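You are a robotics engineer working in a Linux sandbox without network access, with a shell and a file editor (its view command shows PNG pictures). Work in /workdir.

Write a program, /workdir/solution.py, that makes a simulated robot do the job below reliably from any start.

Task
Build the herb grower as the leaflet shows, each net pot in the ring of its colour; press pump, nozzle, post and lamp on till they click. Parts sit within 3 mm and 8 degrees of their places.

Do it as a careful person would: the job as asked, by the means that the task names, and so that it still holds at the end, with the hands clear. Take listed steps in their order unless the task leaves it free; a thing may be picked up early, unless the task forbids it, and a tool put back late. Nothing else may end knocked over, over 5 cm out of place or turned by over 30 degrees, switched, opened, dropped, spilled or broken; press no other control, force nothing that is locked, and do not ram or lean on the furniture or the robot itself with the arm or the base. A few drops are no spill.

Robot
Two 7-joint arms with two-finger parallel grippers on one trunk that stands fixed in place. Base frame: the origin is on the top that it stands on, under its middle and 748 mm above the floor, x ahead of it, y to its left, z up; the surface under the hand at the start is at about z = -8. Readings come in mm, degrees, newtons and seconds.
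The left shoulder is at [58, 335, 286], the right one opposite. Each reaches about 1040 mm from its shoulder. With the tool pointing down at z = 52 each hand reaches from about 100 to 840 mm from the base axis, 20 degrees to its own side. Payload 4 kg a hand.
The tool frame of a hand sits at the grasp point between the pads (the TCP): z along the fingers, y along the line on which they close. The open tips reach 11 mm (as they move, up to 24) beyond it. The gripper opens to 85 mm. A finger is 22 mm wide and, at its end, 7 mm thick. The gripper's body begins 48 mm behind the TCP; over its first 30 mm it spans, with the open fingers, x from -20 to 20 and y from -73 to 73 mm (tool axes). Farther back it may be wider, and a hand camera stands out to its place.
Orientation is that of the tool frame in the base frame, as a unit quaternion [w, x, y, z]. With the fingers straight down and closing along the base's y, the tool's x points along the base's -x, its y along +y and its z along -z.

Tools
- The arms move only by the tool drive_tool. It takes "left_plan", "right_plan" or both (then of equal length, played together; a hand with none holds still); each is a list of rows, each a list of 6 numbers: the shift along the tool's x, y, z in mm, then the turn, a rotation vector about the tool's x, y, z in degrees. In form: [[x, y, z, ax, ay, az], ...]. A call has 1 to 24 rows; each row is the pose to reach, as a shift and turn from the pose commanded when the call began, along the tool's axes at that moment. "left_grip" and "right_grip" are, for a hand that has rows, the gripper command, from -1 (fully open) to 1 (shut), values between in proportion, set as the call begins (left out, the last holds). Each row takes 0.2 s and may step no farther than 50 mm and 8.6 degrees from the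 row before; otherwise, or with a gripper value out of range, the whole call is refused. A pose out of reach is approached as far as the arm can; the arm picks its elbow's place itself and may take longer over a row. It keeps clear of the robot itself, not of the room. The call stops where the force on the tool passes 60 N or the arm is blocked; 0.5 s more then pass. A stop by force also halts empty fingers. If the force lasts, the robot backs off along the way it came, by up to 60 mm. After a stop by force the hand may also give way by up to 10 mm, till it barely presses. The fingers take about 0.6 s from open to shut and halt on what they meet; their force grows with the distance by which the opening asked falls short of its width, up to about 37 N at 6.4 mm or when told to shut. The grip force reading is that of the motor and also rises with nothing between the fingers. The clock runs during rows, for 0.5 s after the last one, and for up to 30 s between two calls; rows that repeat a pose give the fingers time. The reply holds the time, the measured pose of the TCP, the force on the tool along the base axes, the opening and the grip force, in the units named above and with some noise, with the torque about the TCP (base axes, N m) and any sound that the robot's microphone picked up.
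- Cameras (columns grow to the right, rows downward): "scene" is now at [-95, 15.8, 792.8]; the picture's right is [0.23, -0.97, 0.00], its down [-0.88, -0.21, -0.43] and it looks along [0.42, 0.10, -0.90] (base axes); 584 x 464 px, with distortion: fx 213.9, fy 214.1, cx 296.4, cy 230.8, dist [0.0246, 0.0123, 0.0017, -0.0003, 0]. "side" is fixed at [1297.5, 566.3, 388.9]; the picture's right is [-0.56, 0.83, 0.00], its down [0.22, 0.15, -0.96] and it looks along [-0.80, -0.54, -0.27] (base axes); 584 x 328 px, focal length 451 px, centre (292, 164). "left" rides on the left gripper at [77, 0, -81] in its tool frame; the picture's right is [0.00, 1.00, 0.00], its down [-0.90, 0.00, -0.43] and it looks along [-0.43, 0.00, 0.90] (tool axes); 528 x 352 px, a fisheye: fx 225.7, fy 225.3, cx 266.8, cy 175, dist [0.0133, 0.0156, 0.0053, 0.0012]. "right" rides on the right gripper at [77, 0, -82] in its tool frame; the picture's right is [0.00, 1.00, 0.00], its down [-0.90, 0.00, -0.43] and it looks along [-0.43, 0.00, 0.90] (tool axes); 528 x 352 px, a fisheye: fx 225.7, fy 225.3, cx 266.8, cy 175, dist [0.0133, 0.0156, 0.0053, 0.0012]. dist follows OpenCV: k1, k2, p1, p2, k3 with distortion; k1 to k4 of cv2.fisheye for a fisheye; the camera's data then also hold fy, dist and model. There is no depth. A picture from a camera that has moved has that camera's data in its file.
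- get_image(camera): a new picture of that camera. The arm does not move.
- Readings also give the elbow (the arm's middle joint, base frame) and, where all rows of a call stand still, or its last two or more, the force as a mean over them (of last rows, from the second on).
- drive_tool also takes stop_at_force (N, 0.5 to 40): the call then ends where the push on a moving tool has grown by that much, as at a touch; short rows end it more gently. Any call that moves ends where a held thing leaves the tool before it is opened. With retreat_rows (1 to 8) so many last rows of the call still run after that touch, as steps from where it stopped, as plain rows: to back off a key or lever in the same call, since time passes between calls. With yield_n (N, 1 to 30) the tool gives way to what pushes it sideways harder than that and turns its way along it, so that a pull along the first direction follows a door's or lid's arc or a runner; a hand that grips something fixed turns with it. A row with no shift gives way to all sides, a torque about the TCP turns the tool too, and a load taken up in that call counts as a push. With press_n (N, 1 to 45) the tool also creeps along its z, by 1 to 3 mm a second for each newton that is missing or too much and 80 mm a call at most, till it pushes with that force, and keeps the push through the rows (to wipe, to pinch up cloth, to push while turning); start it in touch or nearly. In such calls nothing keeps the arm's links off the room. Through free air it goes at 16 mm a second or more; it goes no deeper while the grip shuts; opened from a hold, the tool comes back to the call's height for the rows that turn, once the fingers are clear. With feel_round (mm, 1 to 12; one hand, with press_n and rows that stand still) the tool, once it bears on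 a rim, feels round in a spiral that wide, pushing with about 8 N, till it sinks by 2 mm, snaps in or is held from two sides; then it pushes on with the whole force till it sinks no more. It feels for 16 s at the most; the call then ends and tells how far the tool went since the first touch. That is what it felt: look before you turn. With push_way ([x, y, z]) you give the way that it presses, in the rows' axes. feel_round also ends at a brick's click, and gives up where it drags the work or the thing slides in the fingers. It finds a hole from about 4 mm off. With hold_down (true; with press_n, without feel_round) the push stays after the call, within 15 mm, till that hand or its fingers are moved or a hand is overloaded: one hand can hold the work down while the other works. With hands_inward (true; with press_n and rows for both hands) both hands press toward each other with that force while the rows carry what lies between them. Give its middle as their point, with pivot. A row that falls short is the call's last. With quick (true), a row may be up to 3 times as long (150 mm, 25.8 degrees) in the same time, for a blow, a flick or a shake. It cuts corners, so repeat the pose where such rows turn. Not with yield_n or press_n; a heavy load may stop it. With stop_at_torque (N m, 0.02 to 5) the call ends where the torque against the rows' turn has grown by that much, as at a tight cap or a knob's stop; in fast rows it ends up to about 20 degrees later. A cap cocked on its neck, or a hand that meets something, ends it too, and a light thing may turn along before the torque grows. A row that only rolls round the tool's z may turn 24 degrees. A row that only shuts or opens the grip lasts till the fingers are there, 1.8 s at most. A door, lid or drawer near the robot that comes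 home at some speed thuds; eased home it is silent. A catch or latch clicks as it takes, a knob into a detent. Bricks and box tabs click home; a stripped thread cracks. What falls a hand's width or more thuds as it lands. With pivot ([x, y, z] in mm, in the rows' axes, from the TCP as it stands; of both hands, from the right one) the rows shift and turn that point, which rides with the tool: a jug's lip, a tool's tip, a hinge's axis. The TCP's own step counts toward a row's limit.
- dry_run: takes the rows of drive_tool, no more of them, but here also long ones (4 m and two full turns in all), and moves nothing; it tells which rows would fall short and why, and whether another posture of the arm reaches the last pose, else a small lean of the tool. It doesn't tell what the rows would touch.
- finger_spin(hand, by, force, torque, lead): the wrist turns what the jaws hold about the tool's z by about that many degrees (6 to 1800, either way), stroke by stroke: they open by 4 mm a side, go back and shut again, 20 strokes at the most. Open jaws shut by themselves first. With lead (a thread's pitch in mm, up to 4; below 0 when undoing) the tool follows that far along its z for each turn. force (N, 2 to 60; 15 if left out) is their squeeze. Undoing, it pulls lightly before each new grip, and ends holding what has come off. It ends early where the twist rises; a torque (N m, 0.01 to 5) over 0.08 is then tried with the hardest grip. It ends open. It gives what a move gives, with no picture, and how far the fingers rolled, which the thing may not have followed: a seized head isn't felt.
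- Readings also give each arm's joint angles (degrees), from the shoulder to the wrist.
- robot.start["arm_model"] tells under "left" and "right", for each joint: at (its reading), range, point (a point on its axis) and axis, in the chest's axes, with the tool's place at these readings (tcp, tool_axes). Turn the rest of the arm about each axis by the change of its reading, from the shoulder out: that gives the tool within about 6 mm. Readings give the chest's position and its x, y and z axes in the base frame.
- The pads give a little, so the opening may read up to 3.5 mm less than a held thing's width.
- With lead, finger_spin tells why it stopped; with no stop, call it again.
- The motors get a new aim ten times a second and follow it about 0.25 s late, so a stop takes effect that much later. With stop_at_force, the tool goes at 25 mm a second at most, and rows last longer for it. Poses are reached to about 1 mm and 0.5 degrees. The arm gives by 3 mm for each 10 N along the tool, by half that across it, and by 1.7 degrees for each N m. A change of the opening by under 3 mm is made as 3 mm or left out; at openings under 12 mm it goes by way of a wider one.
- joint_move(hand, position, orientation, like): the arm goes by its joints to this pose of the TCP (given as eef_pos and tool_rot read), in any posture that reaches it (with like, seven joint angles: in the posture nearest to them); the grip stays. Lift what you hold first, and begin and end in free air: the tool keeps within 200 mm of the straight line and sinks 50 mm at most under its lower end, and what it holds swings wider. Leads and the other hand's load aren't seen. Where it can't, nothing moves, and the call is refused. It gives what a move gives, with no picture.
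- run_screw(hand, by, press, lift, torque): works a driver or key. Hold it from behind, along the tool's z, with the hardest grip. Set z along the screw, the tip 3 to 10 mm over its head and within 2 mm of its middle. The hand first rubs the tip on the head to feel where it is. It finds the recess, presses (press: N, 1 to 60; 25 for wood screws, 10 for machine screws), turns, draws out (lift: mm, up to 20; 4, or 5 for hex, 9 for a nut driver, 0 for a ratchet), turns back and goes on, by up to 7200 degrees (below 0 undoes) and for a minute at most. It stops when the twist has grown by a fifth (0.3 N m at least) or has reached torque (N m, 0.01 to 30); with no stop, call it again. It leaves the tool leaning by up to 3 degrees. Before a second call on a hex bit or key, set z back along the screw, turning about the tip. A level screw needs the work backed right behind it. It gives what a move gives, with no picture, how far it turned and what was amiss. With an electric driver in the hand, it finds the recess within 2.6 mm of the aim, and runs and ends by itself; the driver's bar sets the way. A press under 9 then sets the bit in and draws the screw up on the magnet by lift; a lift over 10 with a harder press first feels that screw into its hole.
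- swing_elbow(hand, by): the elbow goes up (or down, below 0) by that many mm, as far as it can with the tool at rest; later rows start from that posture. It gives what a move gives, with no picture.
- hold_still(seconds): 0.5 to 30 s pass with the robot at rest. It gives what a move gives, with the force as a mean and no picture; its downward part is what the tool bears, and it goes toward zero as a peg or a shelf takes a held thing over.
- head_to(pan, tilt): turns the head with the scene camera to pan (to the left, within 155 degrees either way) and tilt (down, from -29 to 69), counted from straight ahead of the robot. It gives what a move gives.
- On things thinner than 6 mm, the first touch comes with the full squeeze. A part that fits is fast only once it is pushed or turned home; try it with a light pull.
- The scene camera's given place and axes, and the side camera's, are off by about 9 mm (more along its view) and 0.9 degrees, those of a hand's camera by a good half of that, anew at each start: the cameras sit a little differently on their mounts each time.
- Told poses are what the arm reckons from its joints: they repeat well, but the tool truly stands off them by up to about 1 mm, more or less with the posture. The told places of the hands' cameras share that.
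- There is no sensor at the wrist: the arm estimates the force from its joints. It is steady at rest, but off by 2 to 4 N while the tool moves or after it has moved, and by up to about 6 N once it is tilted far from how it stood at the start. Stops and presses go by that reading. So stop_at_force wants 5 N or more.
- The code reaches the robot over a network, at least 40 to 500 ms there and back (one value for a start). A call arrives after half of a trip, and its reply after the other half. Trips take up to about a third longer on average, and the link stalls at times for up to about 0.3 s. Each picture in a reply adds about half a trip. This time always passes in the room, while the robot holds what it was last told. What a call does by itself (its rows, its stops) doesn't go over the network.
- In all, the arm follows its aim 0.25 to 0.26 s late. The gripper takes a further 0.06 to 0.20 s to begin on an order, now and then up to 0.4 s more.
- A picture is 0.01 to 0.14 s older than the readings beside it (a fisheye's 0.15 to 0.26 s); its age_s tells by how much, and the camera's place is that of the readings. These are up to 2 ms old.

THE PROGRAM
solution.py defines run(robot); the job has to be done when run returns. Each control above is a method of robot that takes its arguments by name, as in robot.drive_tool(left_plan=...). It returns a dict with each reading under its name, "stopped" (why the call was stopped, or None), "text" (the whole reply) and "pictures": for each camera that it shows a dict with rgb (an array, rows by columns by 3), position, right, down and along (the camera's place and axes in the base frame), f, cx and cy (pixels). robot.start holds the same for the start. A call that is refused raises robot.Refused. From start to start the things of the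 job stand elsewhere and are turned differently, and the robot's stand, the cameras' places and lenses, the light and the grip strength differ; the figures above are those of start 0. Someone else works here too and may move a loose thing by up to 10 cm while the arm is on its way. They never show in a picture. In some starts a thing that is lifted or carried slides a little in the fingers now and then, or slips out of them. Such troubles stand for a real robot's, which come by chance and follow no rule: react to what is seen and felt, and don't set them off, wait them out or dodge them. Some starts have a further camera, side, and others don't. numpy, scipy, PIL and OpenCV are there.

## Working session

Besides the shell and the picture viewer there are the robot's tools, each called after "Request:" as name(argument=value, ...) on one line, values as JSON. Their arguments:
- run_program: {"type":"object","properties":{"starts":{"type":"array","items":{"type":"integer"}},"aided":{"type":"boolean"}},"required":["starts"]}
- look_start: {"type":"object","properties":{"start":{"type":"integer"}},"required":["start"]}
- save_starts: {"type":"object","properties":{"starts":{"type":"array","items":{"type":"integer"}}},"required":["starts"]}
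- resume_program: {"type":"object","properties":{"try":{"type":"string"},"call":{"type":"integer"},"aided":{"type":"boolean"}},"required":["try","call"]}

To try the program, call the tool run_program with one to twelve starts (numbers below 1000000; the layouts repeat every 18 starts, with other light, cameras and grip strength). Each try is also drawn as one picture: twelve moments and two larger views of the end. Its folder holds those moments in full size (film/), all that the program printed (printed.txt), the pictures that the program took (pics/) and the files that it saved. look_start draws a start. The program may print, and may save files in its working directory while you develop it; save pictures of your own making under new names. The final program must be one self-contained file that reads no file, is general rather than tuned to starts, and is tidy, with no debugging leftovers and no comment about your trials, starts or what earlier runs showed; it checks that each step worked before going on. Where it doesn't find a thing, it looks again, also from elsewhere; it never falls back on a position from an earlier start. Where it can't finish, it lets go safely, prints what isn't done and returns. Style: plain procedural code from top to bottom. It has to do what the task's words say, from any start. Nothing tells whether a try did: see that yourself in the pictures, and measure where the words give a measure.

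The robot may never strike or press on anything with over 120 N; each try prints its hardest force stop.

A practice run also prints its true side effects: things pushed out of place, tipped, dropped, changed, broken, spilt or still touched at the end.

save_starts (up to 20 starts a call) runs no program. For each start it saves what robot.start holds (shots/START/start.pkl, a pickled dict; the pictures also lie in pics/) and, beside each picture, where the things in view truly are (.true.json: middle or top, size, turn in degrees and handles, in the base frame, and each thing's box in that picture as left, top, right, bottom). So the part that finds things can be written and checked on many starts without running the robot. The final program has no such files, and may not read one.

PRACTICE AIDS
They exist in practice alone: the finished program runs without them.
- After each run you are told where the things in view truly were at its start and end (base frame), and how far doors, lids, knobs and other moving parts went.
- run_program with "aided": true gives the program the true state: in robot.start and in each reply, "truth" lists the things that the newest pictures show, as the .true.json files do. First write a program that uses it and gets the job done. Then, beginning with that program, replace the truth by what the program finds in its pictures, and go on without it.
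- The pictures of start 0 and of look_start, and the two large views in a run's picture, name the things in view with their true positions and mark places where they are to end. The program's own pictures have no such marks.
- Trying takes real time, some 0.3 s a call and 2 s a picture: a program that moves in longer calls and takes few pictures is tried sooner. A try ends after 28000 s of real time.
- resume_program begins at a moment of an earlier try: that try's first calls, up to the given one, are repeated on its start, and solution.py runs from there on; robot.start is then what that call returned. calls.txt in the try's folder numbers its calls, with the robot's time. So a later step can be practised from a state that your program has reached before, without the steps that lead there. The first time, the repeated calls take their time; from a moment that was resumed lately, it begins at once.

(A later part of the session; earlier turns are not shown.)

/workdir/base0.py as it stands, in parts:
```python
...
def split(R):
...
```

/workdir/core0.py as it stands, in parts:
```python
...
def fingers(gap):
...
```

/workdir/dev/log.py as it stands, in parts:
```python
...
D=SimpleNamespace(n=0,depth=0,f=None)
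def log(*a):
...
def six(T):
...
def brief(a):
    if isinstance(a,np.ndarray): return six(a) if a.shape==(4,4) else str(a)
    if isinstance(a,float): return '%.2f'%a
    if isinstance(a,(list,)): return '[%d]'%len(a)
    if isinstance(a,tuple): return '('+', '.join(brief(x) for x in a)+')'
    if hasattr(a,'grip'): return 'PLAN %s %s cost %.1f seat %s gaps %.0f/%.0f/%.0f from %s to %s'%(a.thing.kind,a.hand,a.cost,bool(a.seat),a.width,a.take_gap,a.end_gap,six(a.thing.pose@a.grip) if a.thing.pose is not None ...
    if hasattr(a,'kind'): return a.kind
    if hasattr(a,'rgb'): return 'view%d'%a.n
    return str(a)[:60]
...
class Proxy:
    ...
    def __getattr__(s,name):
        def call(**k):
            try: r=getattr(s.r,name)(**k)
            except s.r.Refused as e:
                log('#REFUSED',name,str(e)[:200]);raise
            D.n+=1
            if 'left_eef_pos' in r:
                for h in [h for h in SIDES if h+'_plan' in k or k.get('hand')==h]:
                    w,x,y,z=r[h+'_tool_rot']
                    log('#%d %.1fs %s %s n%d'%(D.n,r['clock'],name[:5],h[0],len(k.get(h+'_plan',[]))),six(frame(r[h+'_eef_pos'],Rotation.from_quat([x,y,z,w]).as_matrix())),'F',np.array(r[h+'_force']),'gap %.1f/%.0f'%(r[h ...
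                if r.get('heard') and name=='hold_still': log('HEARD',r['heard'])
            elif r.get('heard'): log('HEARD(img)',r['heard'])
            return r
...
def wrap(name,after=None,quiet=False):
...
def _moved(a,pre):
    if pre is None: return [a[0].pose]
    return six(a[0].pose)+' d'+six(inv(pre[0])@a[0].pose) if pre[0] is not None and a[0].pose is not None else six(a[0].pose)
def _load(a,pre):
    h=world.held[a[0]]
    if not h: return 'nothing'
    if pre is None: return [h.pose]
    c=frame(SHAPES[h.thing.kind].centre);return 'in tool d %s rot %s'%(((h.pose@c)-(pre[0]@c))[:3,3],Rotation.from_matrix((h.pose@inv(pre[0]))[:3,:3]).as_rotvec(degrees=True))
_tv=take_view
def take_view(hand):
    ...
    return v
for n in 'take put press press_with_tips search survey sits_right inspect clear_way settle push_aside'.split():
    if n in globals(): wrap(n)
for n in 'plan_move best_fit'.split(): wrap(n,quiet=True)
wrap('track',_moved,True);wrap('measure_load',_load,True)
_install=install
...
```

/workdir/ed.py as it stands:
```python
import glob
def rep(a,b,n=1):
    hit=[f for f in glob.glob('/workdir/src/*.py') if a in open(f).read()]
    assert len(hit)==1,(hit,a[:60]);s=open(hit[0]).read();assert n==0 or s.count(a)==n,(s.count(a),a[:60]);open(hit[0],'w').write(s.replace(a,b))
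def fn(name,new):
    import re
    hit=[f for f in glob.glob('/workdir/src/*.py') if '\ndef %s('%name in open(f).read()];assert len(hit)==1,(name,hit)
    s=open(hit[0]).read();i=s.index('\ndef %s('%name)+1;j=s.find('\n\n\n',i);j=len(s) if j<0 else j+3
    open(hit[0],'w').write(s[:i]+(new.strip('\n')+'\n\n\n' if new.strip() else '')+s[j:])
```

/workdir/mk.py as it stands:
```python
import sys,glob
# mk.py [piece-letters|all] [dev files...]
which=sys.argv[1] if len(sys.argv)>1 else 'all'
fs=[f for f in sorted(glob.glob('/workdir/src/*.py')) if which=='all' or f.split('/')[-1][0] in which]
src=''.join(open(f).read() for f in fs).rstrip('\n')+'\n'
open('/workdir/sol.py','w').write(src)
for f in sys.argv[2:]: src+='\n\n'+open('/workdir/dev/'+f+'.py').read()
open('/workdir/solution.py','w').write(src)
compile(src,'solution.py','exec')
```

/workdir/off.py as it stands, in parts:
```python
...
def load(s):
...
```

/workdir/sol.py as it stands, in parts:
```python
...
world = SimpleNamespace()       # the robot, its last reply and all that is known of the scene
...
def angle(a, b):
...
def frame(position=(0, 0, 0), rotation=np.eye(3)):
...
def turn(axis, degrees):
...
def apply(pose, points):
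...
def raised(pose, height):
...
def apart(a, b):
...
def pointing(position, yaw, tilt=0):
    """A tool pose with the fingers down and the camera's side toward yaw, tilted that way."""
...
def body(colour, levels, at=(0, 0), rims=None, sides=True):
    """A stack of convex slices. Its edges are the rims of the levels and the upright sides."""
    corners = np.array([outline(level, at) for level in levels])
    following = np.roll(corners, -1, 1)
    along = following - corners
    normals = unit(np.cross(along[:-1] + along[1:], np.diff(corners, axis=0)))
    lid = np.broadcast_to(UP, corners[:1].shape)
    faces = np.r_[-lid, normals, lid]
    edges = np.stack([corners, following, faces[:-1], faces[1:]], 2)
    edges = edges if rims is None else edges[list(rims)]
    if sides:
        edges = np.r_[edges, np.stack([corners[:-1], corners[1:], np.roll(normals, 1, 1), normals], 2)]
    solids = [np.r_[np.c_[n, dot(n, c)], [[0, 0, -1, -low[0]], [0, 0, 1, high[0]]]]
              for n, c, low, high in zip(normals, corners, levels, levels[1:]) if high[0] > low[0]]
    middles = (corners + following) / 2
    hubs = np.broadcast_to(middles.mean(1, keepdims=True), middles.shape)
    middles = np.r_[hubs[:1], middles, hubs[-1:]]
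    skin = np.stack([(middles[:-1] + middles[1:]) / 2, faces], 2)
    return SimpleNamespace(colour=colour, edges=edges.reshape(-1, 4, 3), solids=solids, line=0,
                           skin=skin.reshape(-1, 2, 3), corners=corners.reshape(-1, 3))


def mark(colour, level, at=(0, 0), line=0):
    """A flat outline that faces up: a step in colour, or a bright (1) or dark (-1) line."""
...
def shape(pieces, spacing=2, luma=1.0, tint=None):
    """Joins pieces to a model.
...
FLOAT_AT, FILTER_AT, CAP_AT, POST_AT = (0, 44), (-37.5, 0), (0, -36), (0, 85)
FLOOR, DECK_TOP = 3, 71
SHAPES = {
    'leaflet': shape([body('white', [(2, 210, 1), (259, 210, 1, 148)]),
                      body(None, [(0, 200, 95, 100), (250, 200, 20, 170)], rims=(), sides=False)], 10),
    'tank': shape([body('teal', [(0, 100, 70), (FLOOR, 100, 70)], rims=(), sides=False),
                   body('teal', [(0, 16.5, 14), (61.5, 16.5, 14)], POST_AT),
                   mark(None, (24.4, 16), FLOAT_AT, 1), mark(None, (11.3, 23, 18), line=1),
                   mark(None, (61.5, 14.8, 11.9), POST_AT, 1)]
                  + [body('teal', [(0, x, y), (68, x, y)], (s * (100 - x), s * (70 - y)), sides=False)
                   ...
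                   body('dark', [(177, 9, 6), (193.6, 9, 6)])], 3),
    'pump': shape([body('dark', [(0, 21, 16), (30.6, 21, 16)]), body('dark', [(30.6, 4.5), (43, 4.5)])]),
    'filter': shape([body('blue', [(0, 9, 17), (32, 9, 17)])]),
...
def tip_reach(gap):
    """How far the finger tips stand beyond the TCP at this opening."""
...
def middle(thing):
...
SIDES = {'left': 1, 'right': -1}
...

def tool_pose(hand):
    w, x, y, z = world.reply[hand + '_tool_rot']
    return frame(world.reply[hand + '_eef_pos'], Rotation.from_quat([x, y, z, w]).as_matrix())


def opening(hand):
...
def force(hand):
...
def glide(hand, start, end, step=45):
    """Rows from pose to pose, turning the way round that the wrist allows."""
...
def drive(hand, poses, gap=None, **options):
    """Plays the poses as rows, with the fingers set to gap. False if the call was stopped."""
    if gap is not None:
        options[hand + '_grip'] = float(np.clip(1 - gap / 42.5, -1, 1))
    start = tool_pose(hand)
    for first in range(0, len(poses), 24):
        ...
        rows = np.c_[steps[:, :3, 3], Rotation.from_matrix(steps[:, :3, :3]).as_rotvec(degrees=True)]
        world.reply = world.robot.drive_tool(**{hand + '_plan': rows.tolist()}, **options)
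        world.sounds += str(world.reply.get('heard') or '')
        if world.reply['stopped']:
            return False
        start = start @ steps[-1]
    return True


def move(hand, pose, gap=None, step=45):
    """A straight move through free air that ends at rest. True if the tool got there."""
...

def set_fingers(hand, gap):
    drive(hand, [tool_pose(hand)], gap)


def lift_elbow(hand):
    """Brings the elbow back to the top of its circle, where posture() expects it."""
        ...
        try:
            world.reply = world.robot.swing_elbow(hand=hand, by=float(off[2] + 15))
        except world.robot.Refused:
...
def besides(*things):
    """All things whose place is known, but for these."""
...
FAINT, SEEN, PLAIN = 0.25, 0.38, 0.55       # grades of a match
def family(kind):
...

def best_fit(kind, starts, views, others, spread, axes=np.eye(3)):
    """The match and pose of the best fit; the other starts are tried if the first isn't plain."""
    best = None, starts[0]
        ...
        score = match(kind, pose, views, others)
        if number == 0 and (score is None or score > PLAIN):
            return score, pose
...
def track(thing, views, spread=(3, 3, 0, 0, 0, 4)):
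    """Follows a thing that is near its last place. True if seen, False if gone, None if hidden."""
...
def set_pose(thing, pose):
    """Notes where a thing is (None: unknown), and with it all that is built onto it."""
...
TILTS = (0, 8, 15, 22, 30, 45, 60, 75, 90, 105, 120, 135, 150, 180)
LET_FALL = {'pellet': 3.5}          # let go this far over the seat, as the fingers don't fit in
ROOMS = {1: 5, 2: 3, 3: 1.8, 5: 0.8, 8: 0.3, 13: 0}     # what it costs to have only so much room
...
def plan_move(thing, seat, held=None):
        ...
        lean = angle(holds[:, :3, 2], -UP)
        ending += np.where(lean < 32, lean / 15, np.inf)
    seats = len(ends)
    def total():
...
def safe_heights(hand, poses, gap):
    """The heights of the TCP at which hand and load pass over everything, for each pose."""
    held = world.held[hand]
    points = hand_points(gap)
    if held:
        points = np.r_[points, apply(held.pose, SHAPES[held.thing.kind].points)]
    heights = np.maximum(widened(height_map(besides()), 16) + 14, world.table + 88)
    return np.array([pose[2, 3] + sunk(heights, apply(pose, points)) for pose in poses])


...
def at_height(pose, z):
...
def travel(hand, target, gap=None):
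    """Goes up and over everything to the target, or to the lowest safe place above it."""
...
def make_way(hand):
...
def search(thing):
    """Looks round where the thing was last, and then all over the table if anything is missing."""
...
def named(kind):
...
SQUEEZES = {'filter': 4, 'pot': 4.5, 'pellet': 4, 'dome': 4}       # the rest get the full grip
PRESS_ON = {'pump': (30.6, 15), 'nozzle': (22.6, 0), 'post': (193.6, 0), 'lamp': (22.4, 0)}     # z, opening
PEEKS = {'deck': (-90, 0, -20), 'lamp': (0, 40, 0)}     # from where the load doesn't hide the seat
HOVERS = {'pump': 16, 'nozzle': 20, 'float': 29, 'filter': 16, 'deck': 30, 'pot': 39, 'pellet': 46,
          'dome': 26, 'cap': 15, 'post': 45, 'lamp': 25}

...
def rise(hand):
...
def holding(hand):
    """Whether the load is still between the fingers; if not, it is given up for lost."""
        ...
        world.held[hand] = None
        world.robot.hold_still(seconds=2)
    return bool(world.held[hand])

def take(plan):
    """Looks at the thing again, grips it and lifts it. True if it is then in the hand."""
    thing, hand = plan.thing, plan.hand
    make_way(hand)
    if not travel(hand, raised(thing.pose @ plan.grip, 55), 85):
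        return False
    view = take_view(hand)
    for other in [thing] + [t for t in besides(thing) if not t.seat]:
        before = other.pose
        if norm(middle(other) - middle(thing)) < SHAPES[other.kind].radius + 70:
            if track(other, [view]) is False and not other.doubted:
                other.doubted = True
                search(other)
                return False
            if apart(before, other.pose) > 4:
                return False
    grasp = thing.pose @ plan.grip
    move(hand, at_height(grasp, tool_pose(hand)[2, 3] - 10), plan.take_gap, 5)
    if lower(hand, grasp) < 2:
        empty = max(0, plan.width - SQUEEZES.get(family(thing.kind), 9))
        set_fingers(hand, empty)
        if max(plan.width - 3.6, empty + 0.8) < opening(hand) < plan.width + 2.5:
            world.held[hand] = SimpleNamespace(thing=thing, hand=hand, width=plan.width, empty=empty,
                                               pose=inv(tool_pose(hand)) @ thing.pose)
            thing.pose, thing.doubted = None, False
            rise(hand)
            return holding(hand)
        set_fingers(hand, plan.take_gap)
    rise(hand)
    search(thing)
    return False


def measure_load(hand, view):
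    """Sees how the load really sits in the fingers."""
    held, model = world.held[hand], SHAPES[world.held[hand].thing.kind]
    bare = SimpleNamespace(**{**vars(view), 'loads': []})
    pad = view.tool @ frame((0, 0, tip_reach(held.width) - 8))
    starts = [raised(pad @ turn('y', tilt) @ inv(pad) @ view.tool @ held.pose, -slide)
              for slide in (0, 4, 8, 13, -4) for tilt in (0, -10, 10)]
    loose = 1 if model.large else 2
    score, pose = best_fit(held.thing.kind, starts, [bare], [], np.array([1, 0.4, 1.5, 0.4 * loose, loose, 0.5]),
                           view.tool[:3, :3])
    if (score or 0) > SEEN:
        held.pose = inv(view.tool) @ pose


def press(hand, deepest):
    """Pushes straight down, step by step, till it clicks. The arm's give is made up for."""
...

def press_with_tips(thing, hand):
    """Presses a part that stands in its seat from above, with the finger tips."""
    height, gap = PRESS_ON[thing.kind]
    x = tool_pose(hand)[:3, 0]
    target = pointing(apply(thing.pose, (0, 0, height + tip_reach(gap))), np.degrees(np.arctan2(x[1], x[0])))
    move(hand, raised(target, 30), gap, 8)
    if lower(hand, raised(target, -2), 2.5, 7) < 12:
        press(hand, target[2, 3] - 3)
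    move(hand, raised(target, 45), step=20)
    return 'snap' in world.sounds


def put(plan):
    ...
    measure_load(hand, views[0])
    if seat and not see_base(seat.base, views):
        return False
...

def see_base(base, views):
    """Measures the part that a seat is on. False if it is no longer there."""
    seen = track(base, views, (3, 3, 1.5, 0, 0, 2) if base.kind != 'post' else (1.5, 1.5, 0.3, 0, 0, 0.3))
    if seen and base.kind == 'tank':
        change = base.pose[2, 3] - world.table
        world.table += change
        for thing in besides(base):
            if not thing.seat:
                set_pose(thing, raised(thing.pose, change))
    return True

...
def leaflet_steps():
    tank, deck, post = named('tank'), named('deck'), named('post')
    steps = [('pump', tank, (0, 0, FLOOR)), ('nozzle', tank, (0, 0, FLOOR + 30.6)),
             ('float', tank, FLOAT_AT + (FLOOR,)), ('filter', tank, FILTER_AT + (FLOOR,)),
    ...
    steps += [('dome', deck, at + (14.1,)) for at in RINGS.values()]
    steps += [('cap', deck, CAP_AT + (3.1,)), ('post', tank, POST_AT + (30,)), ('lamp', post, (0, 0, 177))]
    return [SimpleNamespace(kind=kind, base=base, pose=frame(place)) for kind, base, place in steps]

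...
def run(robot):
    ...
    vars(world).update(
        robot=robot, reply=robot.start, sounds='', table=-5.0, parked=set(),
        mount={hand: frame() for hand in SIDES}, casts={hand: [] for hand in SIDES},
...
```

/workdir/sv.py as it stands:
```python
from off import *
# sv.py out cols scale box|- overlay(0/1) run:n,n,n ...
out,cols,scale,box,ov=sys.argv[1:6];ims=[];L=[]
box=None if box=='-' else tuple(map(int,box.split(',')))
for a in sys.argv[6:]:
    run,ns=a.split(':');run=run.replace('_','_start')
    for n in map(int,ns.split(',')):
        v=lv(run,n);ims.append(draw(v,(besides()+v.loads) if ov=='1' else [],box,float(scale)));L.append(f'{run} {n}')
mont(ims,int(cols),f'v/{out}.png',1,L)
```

View /workdir/v/a.png

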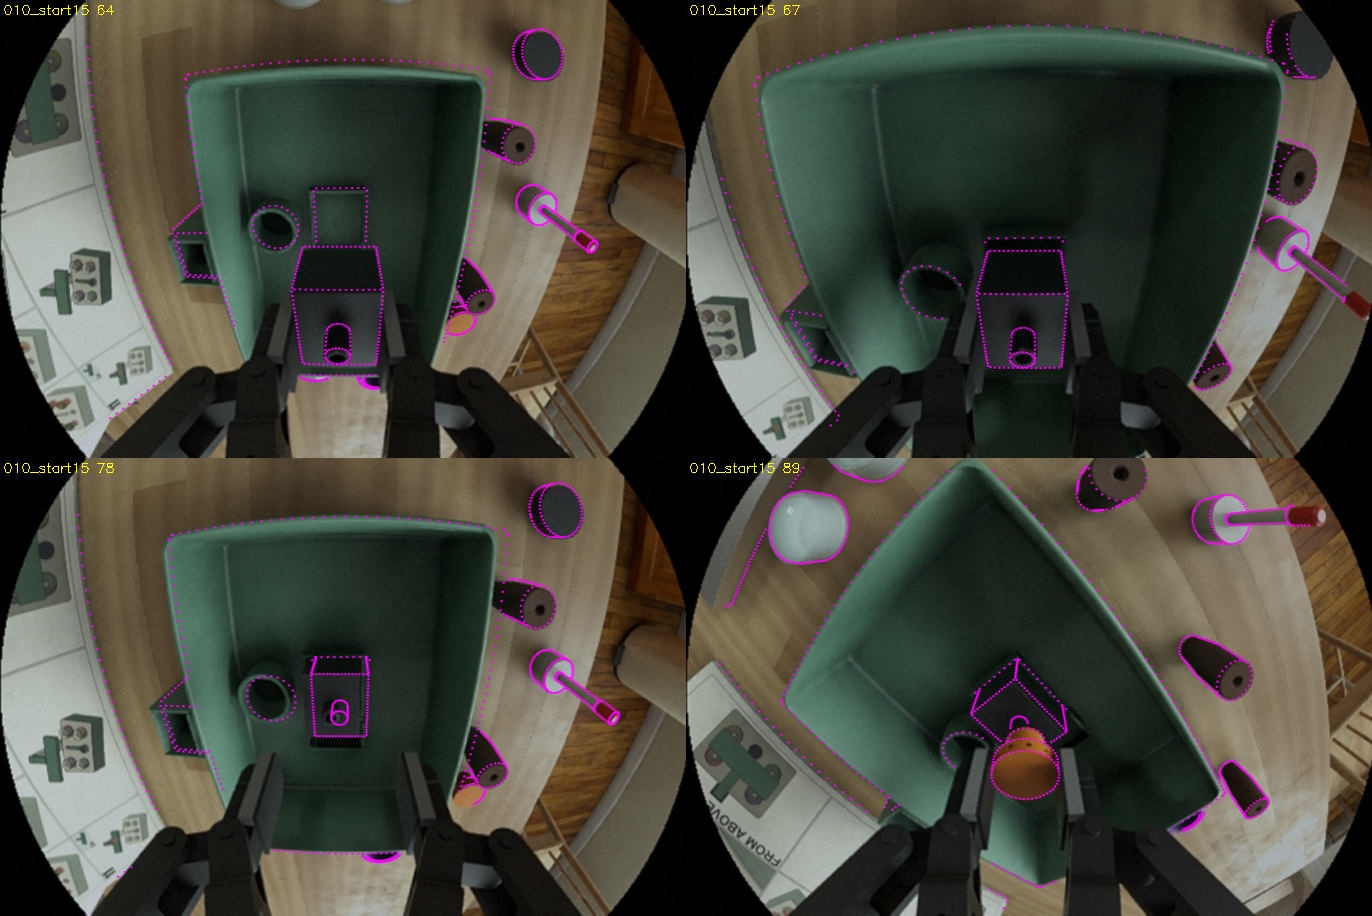

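```bash
cd /workdir && cat > dev/quant.py <<'EOF'
import pickle
def run(robot):
    world.robot,world.reply,world.sounds=robot,robot.start,''
    h='right';move(h,pointing((520,-250,250),20));lift_elbow(h);move(h,pointing((520,-250,240),20))
    rng=np.random.default_rng(0);R=[]
    for i in range(60):
        row=np.r_[rng.uniform(-1.6,1.6,3),rng.uniform(-.9,.9,3)*(i%2)]*(1 if i<45 else 4);a=tool_pose(h)
        world.reply=robot.drive_tool(right_plan=[row.tolist()]*3);d=inv(a)@tool_pose(h)
        R.append(np.r_[row,d[:3,3],Rotation.from_matrix(d[:3,:3]).as_rotvec(degrees=True)])
    pickle.dump((R,world.reply['text']),open('/workdir/data/quant.pkl','wb'))
EOF
python mk.py ac quant
```

```text
(no output)
```

Request:
run_program(starts=[0], aided=true)

```text
start 0: the program ran to its end; ended at 85 s after 62 calls; force stops 0; side effects: none; picture: runs/011_start0/film.png
truly, at the start (base frame, mm): herb grower tank middle [448.0, -128.0, 26.0], turned 70.0 degrees; filter block middle [687.0, 109.0, 8.0], turned 168.0 degrees; level float middle [683.0, 55.0, 32.0], turned -76.0 degrees; planting deck middle [429.0, 291.0, 5.0], turned 3.0 degrees; green net pot middle [713.0, 230.0, 14.0], turned -18.0 degrees; peat pellet middle [589.0, -172.0, 17.0], turned -14.0 degrees; seedling dome middle [631.0, 73.0, 7.0], turned 76.0 degrees; yellow net pot middle [705.0, 168.0, 14.0], turned -21.0 degrees; peat pellet middle [585.0, 95.0, 17.0], turned 166.0 degrees; seedling dome middle [586.0, -3.0, 7.0], turned 166.0 degrees; purple net pot middle [479.0, -291.0, 14.0], turned -14.0 degrees; peat pellet middle [575.0, -220.0, 17.0], turned 99.0 degrees; seedling dome middle [419.0, -287.0, 7.0], turned 76.0 degrees; red net pot middle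 [661.0, -6.0, 14.0], turned 0.0 degrees; peat pellet middle [561.0, -262.0, 17.0], turned 59.0 degrees; seedling dome middle [467.0, 22.0, 7.0], turned 152.0 degrees
truly, at the end (base frame, mm): herb grower tank middle [448.0, -128.0, 26.0], turned 70.0 degrees; filter block middle [687.0, 109.0, 8.0], turned 168.0 degrees; level float middle [683.0, 55.0, 32.0], turned -76.0 degrees; planting deck middle [429.0, 291.0, 5.0], turned 3.0 degrees; green net pot middle [713.0, 230.0, 14.0], turned -18.0 degrees; peat pellet middle [589.0, -172.0, 17.0], turned -14.0 degrees; seedling dome middle [631.0, 73.0, 7.0], turned 76.0 degrees; yellow net pot middle [705.0, 168.0, 14.0], turned -21.0 degrees; peat pellet middle [585.0, 95.0, 17.0], turned 166.0 degrees; seedling dome middle [586.0, -3.0, 7.0], turned 166.0 degrees; purple net pot middle [479.0, -291.0, 14.0], turned -14.0 degrees; peat pellet middle [575.0, -220.0, 17.0], turned 99.0 degrees; seedling dome middle [419.0, -287.0, 7.0], turned 76.0 degrees; red net pot middle [661.0, -6.0, 14.0], turned 0.0 degrees; peat pellet middle [561.0, -262.0, 17.0], turned 59.0 degrees; seedling dome middle [467.0, 22.0, 7.0], turned 152.0 degrees
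```

```bash
cd /workdir && python - <<'EOF'
import pickle,numpy as np
np.set_printoptions(suppress=True,precision=2,linewidth=220)
R,t=pickle.load(open('data/quant.pkl','rb'));R=np.array(R)
a,b=R[:45,:3].ravel(),R[:45,6:9].ravel();i=a.argsort()[::3];print(a[i]);print(b[i])
a,b=R[1:45:2,3:6].ravel(),R[1:45:2,9:].ravel();i=a.argsort()[::2];print(a[i]);print(b[i])
print((R[:,6:9]-R[:,:3].round()).std(0));print(t[:700])
EOF
```

```text
[-1.57 -1.49 -1.46 -1.37 -1.33 -1.3  -1.17 -1.12 -0.97 -0.88 -0.74 -0.58 -0.52 -0.44 -0.42 -0.36 -0.31 -0.26 -0.19 -0.09 -0.04  0.04  0.14  0.2   0.29  0.34  0.44  0.56  0.67  0.73  0.82  0.9   0.96  0.99  1.14  1.18
  1.22  1.25  1.32  1.37  1.41  1.45  1.48  1.51  1.54]
[-1.79 -1.1  -1.93 -1.43 -1.22 -0.76 -1.09 -0.88 -1.33 -1.14 -0.04 -0.98 -0.34 -0.    0.25  0.48  0.25  0.   -0.28 -0.    0.08 -0.27 -0.1   0.17 -0.07  0.47 -0.09 -0.08  0.22  1.04  1.2   0.29  0.86  0.47  1.58  1.59
  0.98  0.96  1.02  1.3   1.89  0.75  1.12  0.87  1.33]
[-0.9  -0.78 -0.74 -0.68 -0.61 -0.55 -0.49 -0.48 -0.41 -0.34 -0.32 -0.21 -0.1  -0.01  0.05  0.05  0.1   0.16  0.22  0.24  0.27  0.31  0.4   0.45  0.53  0.55  0.6   0.63  0.65  0.77  0.78  0.82  0.87]
[-0.81 -0.55 -0.51 -0.58 -0.7  -0.47 -0.49 -0.49 -0.45 -0.57  0.02 -0.49  0.13 -0.01  0.1   0.   -0.01  0.04  0.01  0.01  0.07 -0.1   0.56  0.49  0.56  0.91  0.55  0.89  0.39  0.51  0.92  0.92  0.43]
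[0.4  0.48 0.47]
clock: 85.1
left_eef_pos: [521.5, 266.6, 282.9]
left_tool_rot: [0.0, 0.0, 1.0, 0.0]
left_force: [-0.1, -0.1, 0.0]
left_mean force: [-0.16, -0.08, 0.02]
left_ft_torque: [0.0, -0.05, 0.01]
left_finger_gap: 85.2
left_finger_force: 0.1
left_joint angles: [-23.7, 31.5, -52.6, 81.1, 25.0, 79.5, 150.7]
left_elbow: [254.1, 423.8, 646.9]
right_eef_pos: [558.4, -257.3, 234.8]
right_tool_rot: [-0.034, 0.992, 0.124, -0.016]
right_force: [1.3, 1.1, -0.5]
right_mean force: [1.3, 1.03, -0.56]
right_ft_torque: [-0.06, 0.16, -0.19]
right_finger_gap: 85.2
right_finger_force: 0.0
right_joint angles: [-8.6, 33.4, -24.8, 77.6, 9.7, 73.2, -1.4]
right_elbow: [285.8, -369.8, 639.0]
right joints allow a turn about t
```

```bash
cd /workdir && python - <<'EOF'
from off import *
R,t=pickle.load(open('data/quant.pkl','rb'));R=np.array(R);print(t[690:1200])
T=frame([558.4,-257.3,234.8],Rotation.from_quat([0.992, 0.124, -0.016,-0.034]).as_matrix());P=[T]
for r in R[::-1]:
    T=T@inv(frame(r[6:9],Rotation.from_rotvec(r[9:],degrees=True).as_matrix()));P.append(T)
P=P[::-1]
for i in range(0,22): print(R[i,:3],R[i,6:9],' base',P[i][:3,:3]@R[i,:3],P[i+1][:3,3]-P[i][:3,3],R[i,3:6],R[i,9:])
print('cum err',np.cumsum(R[:,6:9]-R[:,:3],0)[::6].T)
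EOF
```

```text
rn about the tool's z of: [230.0, -210.0]
chest position: [0.2, -0.1, 285.8]
chest axes: [[1.0, 0.0, 0.0], [0.0, 1.0, 0.0], [0.0, 0.0, 1.0]]
head pan, tilt: [13.6, 64.5]
[ 0.44 -0.74 -1.47] [-0.09 -0.04 -1.1 ]  base [0.16 0.84 1.47] [-0.1  0.   1.1] [-0.  0.  0.] [0. 0. 0.]
[0.34 0.73 0.14] [ 0.47  0.17 -0.1 ]  base [ 0.57 -0.57 -0.14] [ 0.5 -0.   0.1] [ 0.78  0.57 -0.9 ] [ 0.47  0.66 -0.81]
[ 1.14 -1.49  0.73] [ 1.58 -1.1   1.04]  base [ 0.55  1.81 -0.7 ] [ 1.1  1.6 -1. ] [-0.  0.  0.] [-0. -0. -0.]
[-0.64 -0.25 -1.51] [-0.73 -0.29 -1.11]  base [-0.7  -0.02  1.5 ] [-0.8  0.   1.1] [-0.68  0.31  0.26] [-0.58  0.01 -0.  ]
[ 0.37 -0.37  1.59] [ 0.12 -1.23  1.2 ]  base [ 0.24  0.49 -1.59] [-0.3  1.2 -1.2] [0. 0. 0.] [ 0.02 -0.11  0.  ]
[ 0.6  -0.36 -1.17] [ 1.01  0.48 -1.09]  base [0.42 0.54 1.18] [ 1.1 -0.1  1.1] [ 0.4   0.05 -0.34] [0.56 0.1  0.  ]
[-0.05  1.25  1.39] [-0.27  0.98  0.99]  base [ 0.41 -1.16 -1.4 ] [ 0.1 -1.  -1. ] [-0.  0. -0.] [-0. -0. -0.]
[ 0.3  -0.52 -0.35] [ 0.24 -0.34 -0.49]  base [0.1  0.59 0.36] [0.1 0.4 0.5] [ 0.7  -0.49  0.22] [ 0.53 -0.37  0.01]
[-1.33  1.06  0.92] [-1.22  0.96  1.17]  base [-0.87 -1.45 -0.95] [-0.8 -1.3 -1.2] [-0.  0. -0.] [-0.  0. -0.]
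[-0.52 -1.12 -0.16] [-0.63 -0.88 -0.19]  base [-0.89  0.86  0.17] [-0.9  0.6  0.2] [ 0.53 -0.48 -0.81] [ 0.56 -0.49 -0.46]
[-0.31 -0.96 -1.31] [ 0.25 -1.22 -1.07]  base [-0.62  0.75  1.34] [-0.2  1.2  1.1] [ 0. -0.  0.] [ 0.  0. -0.]
[-0.96  1.41 -0.43] [-1.16  1.89 -0.76]  base [-0.38 -1.68  0.39] [-0.4 -2.2  0.7] [-0.71  0.23  0.77] [-0.56  0.49  0.46]
[-0.19  1.45 -0.  ] [-0.28  0.75 -0.12]  base [ 0.33 -1.43 -0.03] [-0.  -0.8  0.1] [-0.  0.  0.] [-0.  0. -0.]
[ 1.44 -0.13  0.82] [1.15 0.35 1.2 ]  base [ 1.3   0.64 -0.81] [ 1.2  0.1 -1.2] [-0.    0.05  0.51] [-0.    0.    0.47]
[-0.27  0.75  0.68] [-0.29  1.09  0.98]  base [ 0.   -0.78 -0.69] [ 0.1 -1.1 -1. ] [ 0. -0.  0.] [-0. -0.  0.]
[ 1.37  1.5  -1.55] [ 1.3   1.4  -1.71]  base [ 1.8  -0.97  1.54] [ 1.7 -0.9  1.7] [0.65 0.87 0.82] [0.39 0.43 0.92]
[-1.12  1.51  1.25] [-0.94  0.87  0.96]  base [-0.55 -1.76 -1.3 ] [-0.6 -1.1 -1. ] [ 0. -0. -0.] [ 0.   -0.   -0.11]
[ 0.97  1.36 -0.75] [ 1.03  1.61 -0.72]  base [ 1.36 -0.98  0.73] [ 1.5 -1.2  0.7] [ 0.07 -0.1   0.78] [-0.03  0.13  0.92]
[-1.47  0.74  0.37] [-1.23  0.85 -0.14]  base [-1.16 -1.16 -0.41] [-0.9 -1.2  0.1] [-0.  0. -0.] [-0. -0.  0.]
[0.83 0.04 1.37] [ 0.6  -0.27  1.92]  base [ 0.81  0.26 -1.36] [ 0.5  0.5 -1.9] [-0.78  0.61 -0.78] [-0.55  0.59 -0.94]
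[-0.5  -0.22  1.49] [0.09 0.27 1.  ]  base [-0.51  0.08 -1.5 ] [ 0.2 -0.2 -1. ] [ 0. -0. -0.] [ 0.  0. -0.]
[ 1.24 -0.88 -1.2 ] [ 1.06 -1.14 -0.85]  base [0.85 1.21 1.25] [0.6 1.4 0.9] [-0.38  0.16  0.1 ] [-0.47  0.04 -0.01]
cum err [[-0.53 -0.12  0.08  0.19  0.38 -0.19  0.26  0.27  0.39 -0.27]
 [ 0.7   0.2   0.01  0.44  0.83  0.16  0.37 -0.17  0.36 -0.16]
 [ 0.37  0.12  0.   -0.25  0.06  0.29  0.29  0.54 -0.04  0.83]]
```

```bash
cd /workdir
python - <<'EOF'
from ed import *
# models
rep("""                   mark(None, (24.4, 16), FLOAT_AT, 1), mark(None, (11.3, 23, 18), line=1),
""","""                   body(None, [(0, 16.5), (24.2, 16.5)], FLOAT_AT, rims=(), sides=False),
                   body(None, [(0, 37, 19.5), (10, 37, 19.5)], (-12.5, 0), rims=(), sides=False),
                   mark(None, (24.4, 16), FLOAT_AT, 1), mark(None, (11.3, 23, 18), line=1),
""")
rep("""shape([body('dark', [(0, 21, 16), (30.6, 21, 16)]), body('dark', [(30.6, 4.5), (43, 4.5)])]),""",
"""shape([body('dark', [(0, 21, 16), (30.6, 21, 16)]), body('dark', [(30.6, 4.5), (43.5, 4.5)]),
                   mark(None, (43.5, 2.6))]),""")
# motion
rep("""        world.reply = world.robot.drive_tool(**{hand + '_plan': rows.tolist()}, **options)
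        world.sounds += str(world.reply.get('heard') or '')
""","""        note(world.robot.drive_tool(**{hand + '_plan': rows.tolist()}, **options))
""")
rep("""def tool_pose(hand):""",'''def note(reply):
    """Keeps the newest readings, and counts the joints that have clicked and not come off again."""
    world.reply = reply
    heard = str(reply.get('heard'))
    world.clicks += heard.count('snap') - heard.count('pop')


def tool_pose(hand):''')
rep("world.reply = world.robot.swing_elbow(hand=hand, by=float(off[2] + 15))","note(world.robot.swing_elbow(hand=hand, by=float(off[2] + 15)))")
rep("""def set_fingers(hand, gap):""",'''def move_exactly(hand, pose, gap=None):
    """A move with what is left over trimmed off. The arm aims in whole millimetres."""
    move(hand, pose, gap, 20)
    rest = np.round((pose - tool_pose(hand))[:3, 3] * (0.9, 0.9, 0))
    if 0 < norm(rest) < 4:
        drive(hand, 2 * [frame(rest) @ tool_pose(hand)])


def set_fingers(hand, gap):''')
rep("sounds='', ","clicks=0, ")
# plan
rep("""        ending += np.where(lean < 32, lean / 15, np.inf)""","""        ending += np.where(lean < 32, lean / (3 if kind in PRESS_ON else 15), np.inf)""")
rep("""    return SimpleNamespace(
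        thing=thing, hand=list(SIDES)[hand], grip=turns[start] @ holds[way], width=widths[way],
        end=ends[end] @ inv(turns[start]), seat=seat if end < seats else None, cost=total().min(),
        take_gap=widths[way] + 5 + take_room[start, way], end_gap=widths[way] + 5 + end_room[end, way])
""",'''    seat = seat if end < seats else None
    return SimpleNamespace(
        thing=thing, hand=list(SIDES)[hand], grip=turns[start] @ holds[way], width=widths[way], seat=seat,
        end=inv(seat.base.pose if seat else frame()) @ ends[end] @ inv(turns[start]), cost=total().min(),
        take_gap=widths[way] + 5 + take_room[start, way], end_gap=widths[way] + 5 + end_room[end, way])


def destination(plan):
    return plan.seat.base.pose @ plan.end if plan.seat else plan.end
''')
rep("""PRESS_ON = {'pump': (30.6, 15), 'nozzle': (22.6, 0), 'post': (193.6, 0), 'lamp': (22.4, 0)}     # z, opening
""","")
rep("""LET_FALL = {""","""PRESS_ON = {'pump': (30.6, 15), 'nozzle': (22.6, 0), 'post': (193.6, 0), 'lamp': (22.4, 0)}     # z, opening
LET_FALL = {""")
rep("""HOVERS = {'pump': 16, 'nozzle': 20, 'float': 29, 'filter': 16, 'deck': 30, 'pot': 39, 'pellet': 46,
          'dome': 26, 'cap': 15, 'post': 45, 'lamp': 25}""","""RIMS = {        # how far over its seat a part is held up if it misses the opening
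    'pump': 8, 'nozzle': 13, 'float': 22, 'filter': 9, 'deck': 22, 'pot': 32, 'pellet': 39,
    'dome': 18, 'cap': 8, 'post': 42, 'lamp': 17}""")
fn('lower','''
def lower(hand, z, step=5, limit=9):
    """Goes straight down to z and stops at a touch. Returns how far the TCP stayed above it."""
    start = tool_pose(hand)
    end = at_height(start, z)
    drive(hand, glide(hand, start, end, step) + [end], stop_at_force=limit)
    return tool_pose(hand)[2, 3] - z
''')
rep("        world.robot.hold_still(seconds=2)","        note(world.robot.hold_still(seconds=2))")
fn('take','''
def take(plan):
    """Looks at the thing again, grips it and lifts it. True if it is then in the hand."""
    thing, hand = plan.thing, plan.hand
    make_way(hand)
    if not travel(hand, raised(thing.pose @ plan.grip, 55), 85) or not unchanged(thing, take_view(hand)):
        return False
    grasp = thing.pose @ plan.grip
    move_exactly(hand, at_height(grasp, tool_pose(hand)[2, 3] - 5), plan.take_gap)
    if lower(hand, grasp[2, 3]) < 2:
        empty = max(0, plan.width - SQUEEZES.get(family(thing.kind), 9))
        set_fingers(hand, empty)
        if max(plan.width - 3.6, empty + 0.8) < opening(hand) < plan.width + 2.5:
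            world.held[hand] = SimpleNamespace(thing=thing, hand=hand, width=plan.width, empty=empty,
                                               pose=inv(tool_pose(hand)) @ thing.pose)
            thing.pose, thing.doubted = None, False
            rise(hand)
            return holding(hand)
        set_fingers(hand, plan.take_gap)
    rise(hand)
    search(thing)
    return False


def unchanged(thing, view):
    """Measures a thing and its neighbours again. False if one of them has been moved."""
    same = True
    for other in [thing] + [t for t in besides(thing) if not t.seat]:
        before, model = middle(other), SHAPES[other.kind]
        if norm(before - middle(thing)) < model.radius + 100:
            if track(other, [view]) is False and not other.doubted:
                other.doubted = True
                search(other)
                return False
            same &= norm(before - middle(other)) < (10 if model.large else 5)
    return same
''')
fn('measure_load','''
def measure_load(hand, view):
    """Sees how the load really sits in the fingers."""
    held, model = world.held[hand], SHAPES[world.held[hand].thing.kind]
    bare = SimpleNamespace(**{**vars(view), 'loads': []})
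    pad = view.tool @ frame((0, 0, tip_reach(held.width) - 8))
    starts = [raised(pad @ turn('y', tilt) @ inv(pad) @ view.tool @ held.pose, -slide)
              for slide in (0, 4, 8, 13, -4) for tilt in (0, -8, 8)]
    loose = 1 if model.large else 2
    score, pose = best_fit(held.thing.kind, starts, [bare], besides(), np.array([1, 0.6, 1.5, 0.4 * loose, loose, 0.5]),
                           view.tool[:3, :3], 0.75)
    if (score or 0) > SEEN:
        held.pose = inv(view.tool) @ pose
        view.loads = [(model, pose)]
''')
rep("def best_fit(kind, starts, views, others, spread, axes=np.eye(3)):","def best_fit(kind, starts, views, others, spread, axes=np.eye(3), enough=PLAIN):")
rep("score is None or score > PLAIN):","score is None or score > enough):")
rep("the other starts are tried if the first isn't plain.","the other starts are tried if the first isn't enough.")
fn('press','''
def press(hand, deepest, limit=51):
    """Pushes down in steps till it clicks, giving way sideways, and then takes the push off."""
    clicks, rest, lead = world.clicks, force(hand), 0
    for _ in range(30):
        now, push = tool_pose(hand), force(hand)[2]
        if world.clicks > clicks or push > limit or now[2, 3] < deepest:
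            break
        step = np.r_[0.1 * (force(hand) - rest)[:2], -3 if push < 42 else -2]
        went = drive(hand, 2 * [frame(step) @ now])
        if not went:
            return
        lead += tool_pose(hand)[2, 3] - now[2, 3] - step[2]
    now = tool_pose(hand)
    if lead > 3:
        drive(hand, glide(hand, now, raised(now, lead - 1), 8))
''')
fn('press_with_tips','''
def press_with_tips(thing, hand):
    """Presses a part that stands in its seat from above, with the finger tips."""
    height, gap = PRESS_ON[thing.kind]
    x = tool_pose(hand)[:3, 0]
    target = pointing(apply(thing.pose, (0, 0, height + tip_reach(gap))), np.degrees(np.arctan2(x[1], x[0])))
    move_exactly(hand, raised(target, 30), gap)
    if lower(hand, target[2, 3] - 2, 2.5, 7) < 12:
        press(hand, target[2, 3] - 4)
    move(hand, raised(target, 45), step=20)
''')
fn('put','''
def aim(plan):
    """Where the tool has to be for its load to be at the plan's end."""
    return destination(plan) @ inv(world.held[plan.hand].pose)


def sight(plan, earlier=()):
    """Measures the load and its seat in a new view. None if the plan no longer holds."""
    if not holding(plan.hand):
        return None
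    view, before = take_view(plan.hand), aim(plan)
    measure_load(plan.hand, view)
    if plan.seat and not see_base(plan.seat.base, [view, *earlier]):
        rise(plan.hand)
        search(named('tank'))
        return None
    return view if apart(before, aim(plan)) < 25 and angle(before[:3, 2], aim(plan)[:3, 2]) < 12 else None


def put(plan):
    """Carries the load to the plan's end, sets it down there and lets go. True if it got there."""
    thing, hand, seat = plan.thing, plan.hand, plan.seat
    rim = RIMS[family(thing.kind)] if seat else 5
    clicks = seat and thing.kind in PRESS_ON
    peek = frame(PEEKS.get(thing.kind, (0, 0, 0)))
    arrived = travel(hand, raised(aim(plan), rim + 22) @ peek)
    first = sight(plan)
    if not first or not arrived:
        return False
    move(hand, at_height(aim(plan), tool_pose(hand)[2, 3]))
    for nudge in [(0, 0), (0, 0), (1.2, 0), (-1.2, 0), (0, 1.2), (0, -1.2)]:
        move(hand, raised(aim(plan), rim + 8), step=20)
        if not sight(plan, [first] if thing.kind in PEEKS else []):
            return False
        end = frame(nudge + (0,)) @ aim(plan)
        move_exactly(hand, raised(end, rim + 4))
        short = lower(hand, end[2, 3] - 1.5, 2.5, 7) - 1.5
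        if seat and 2 < short < rim + 2 and holding(hand):
            press(hand, end[2, 3] + 1, 22 if clicks else 11)
            short = tool_pose(hand)[2, 3] - end[2, 3]
        if not holding(hand):
            return False
        if short < (rim - 4 if clicks else 3) or not seat:
            break
    else:
        rise(hand)
        return False
    if clicks and world.clicks < seat.clicks:
        press(hand, min(end[2, 3], tool_pose(hand)[2, 3]) - 3)
    set_fingers(hand, plan.end_gap)
    world.held[hand] = None
    set_pose(thing, seat.base.pose @ seat.pose if seat else plan.end)
    rise(hand)
    if clicks and world.clicks < seat.clicks:
        press_with_tips(thing, hand)
    return not clicks or world.clicks >= seat.clicks
''')
rep("""    held = world.held[hand]
    held.thing.last_place = apply(tool_pose(hand) @ held.pose, SHAPES[held.thing.kind].centre)
    if opening(hand) < held.empty + 0.8:
        world.held[hand] = None
        note(world.robot.hold_still(seconds=2))
""","""    held = world.held[hand]
    if held:
        held.thing.last_place = apply(tool_pose(hand) @ held.pose, SHAPES[held.thing.kind].centre)
        if opening(hand) < held.empty + 0.8:
            world.held[hand] = None
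            note(world.robot.hold_still(seconds=2))
""")
fn('see_base','''
def see_base(base, views):
    """Measures the part that a seat is on. False if it is no longer there."""
    seen = track(base, views, (3, 3, 0.7, 0, 0, 2) if base.kind != 'post' else (1.5, 1.5, 0.3, 0, 0, 0.3))
    if seen is False and not base.doubted:
        base.doubted = True
        return False
    base.doubted &= not seen
    return True
''')
rep("""    steps = [('pump', tank, (0, 0, FLOOR)), ('nozzle', tank, (0, 0, FLOOR + 30.6)),""","""    steps = [('pump', tank, (0, 0, 4)), ('nozzle', tank, (0, 0, 35)),""")
rep("('post', tank, POST_AT + (30,))","('post', tank, POST_AT + (20,))")
rep("""    return [SimpleNamespace(kind=kind, base=base, pose=frame(place)) for kind, base, place in steps]""",
"""    clicks = np.cumsum([kind in PRESS_ON for kind, _, _ in steps])
    return [SimpleNamespace(kind=kind, base=base, pose=frame(place), clicks=count)
            for (kind, base, place), count in zip(steps, clicks)]""")
s=open('dev/log.py').read()
s=s.replace("six(a.end@a.grip)","six(destination(a)@a.grip)")
s=s.replace("for n in 'plan_move best_fit'.split(): wrap(n,quiet=True)","""wrap('plan_move',quiet=True)
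_bf=best_fit
def best_fit(*a,**k):
    r=_bf(*a,**k);D.score=r[0];return r""")
s=s.replace("    return six(a[0].pose)+' d'+","    return brief(D.score)+' '+six(a[0].pose)+' d'+").replace("return 'in tool d","return brief(D.score)+' '+six(tool_pose(a[0])@h.pose)+' in tool d")
s=s.replace("str(r['stopped'])[:90]","str(r['stopped'])[11:].replace('the force on the tool changed by as much as was asked','touch').split(';')[0][:90]")
open('dev/log.py','w').write(s)
EOF
python mk.py all log
```

```text
(no output)
```

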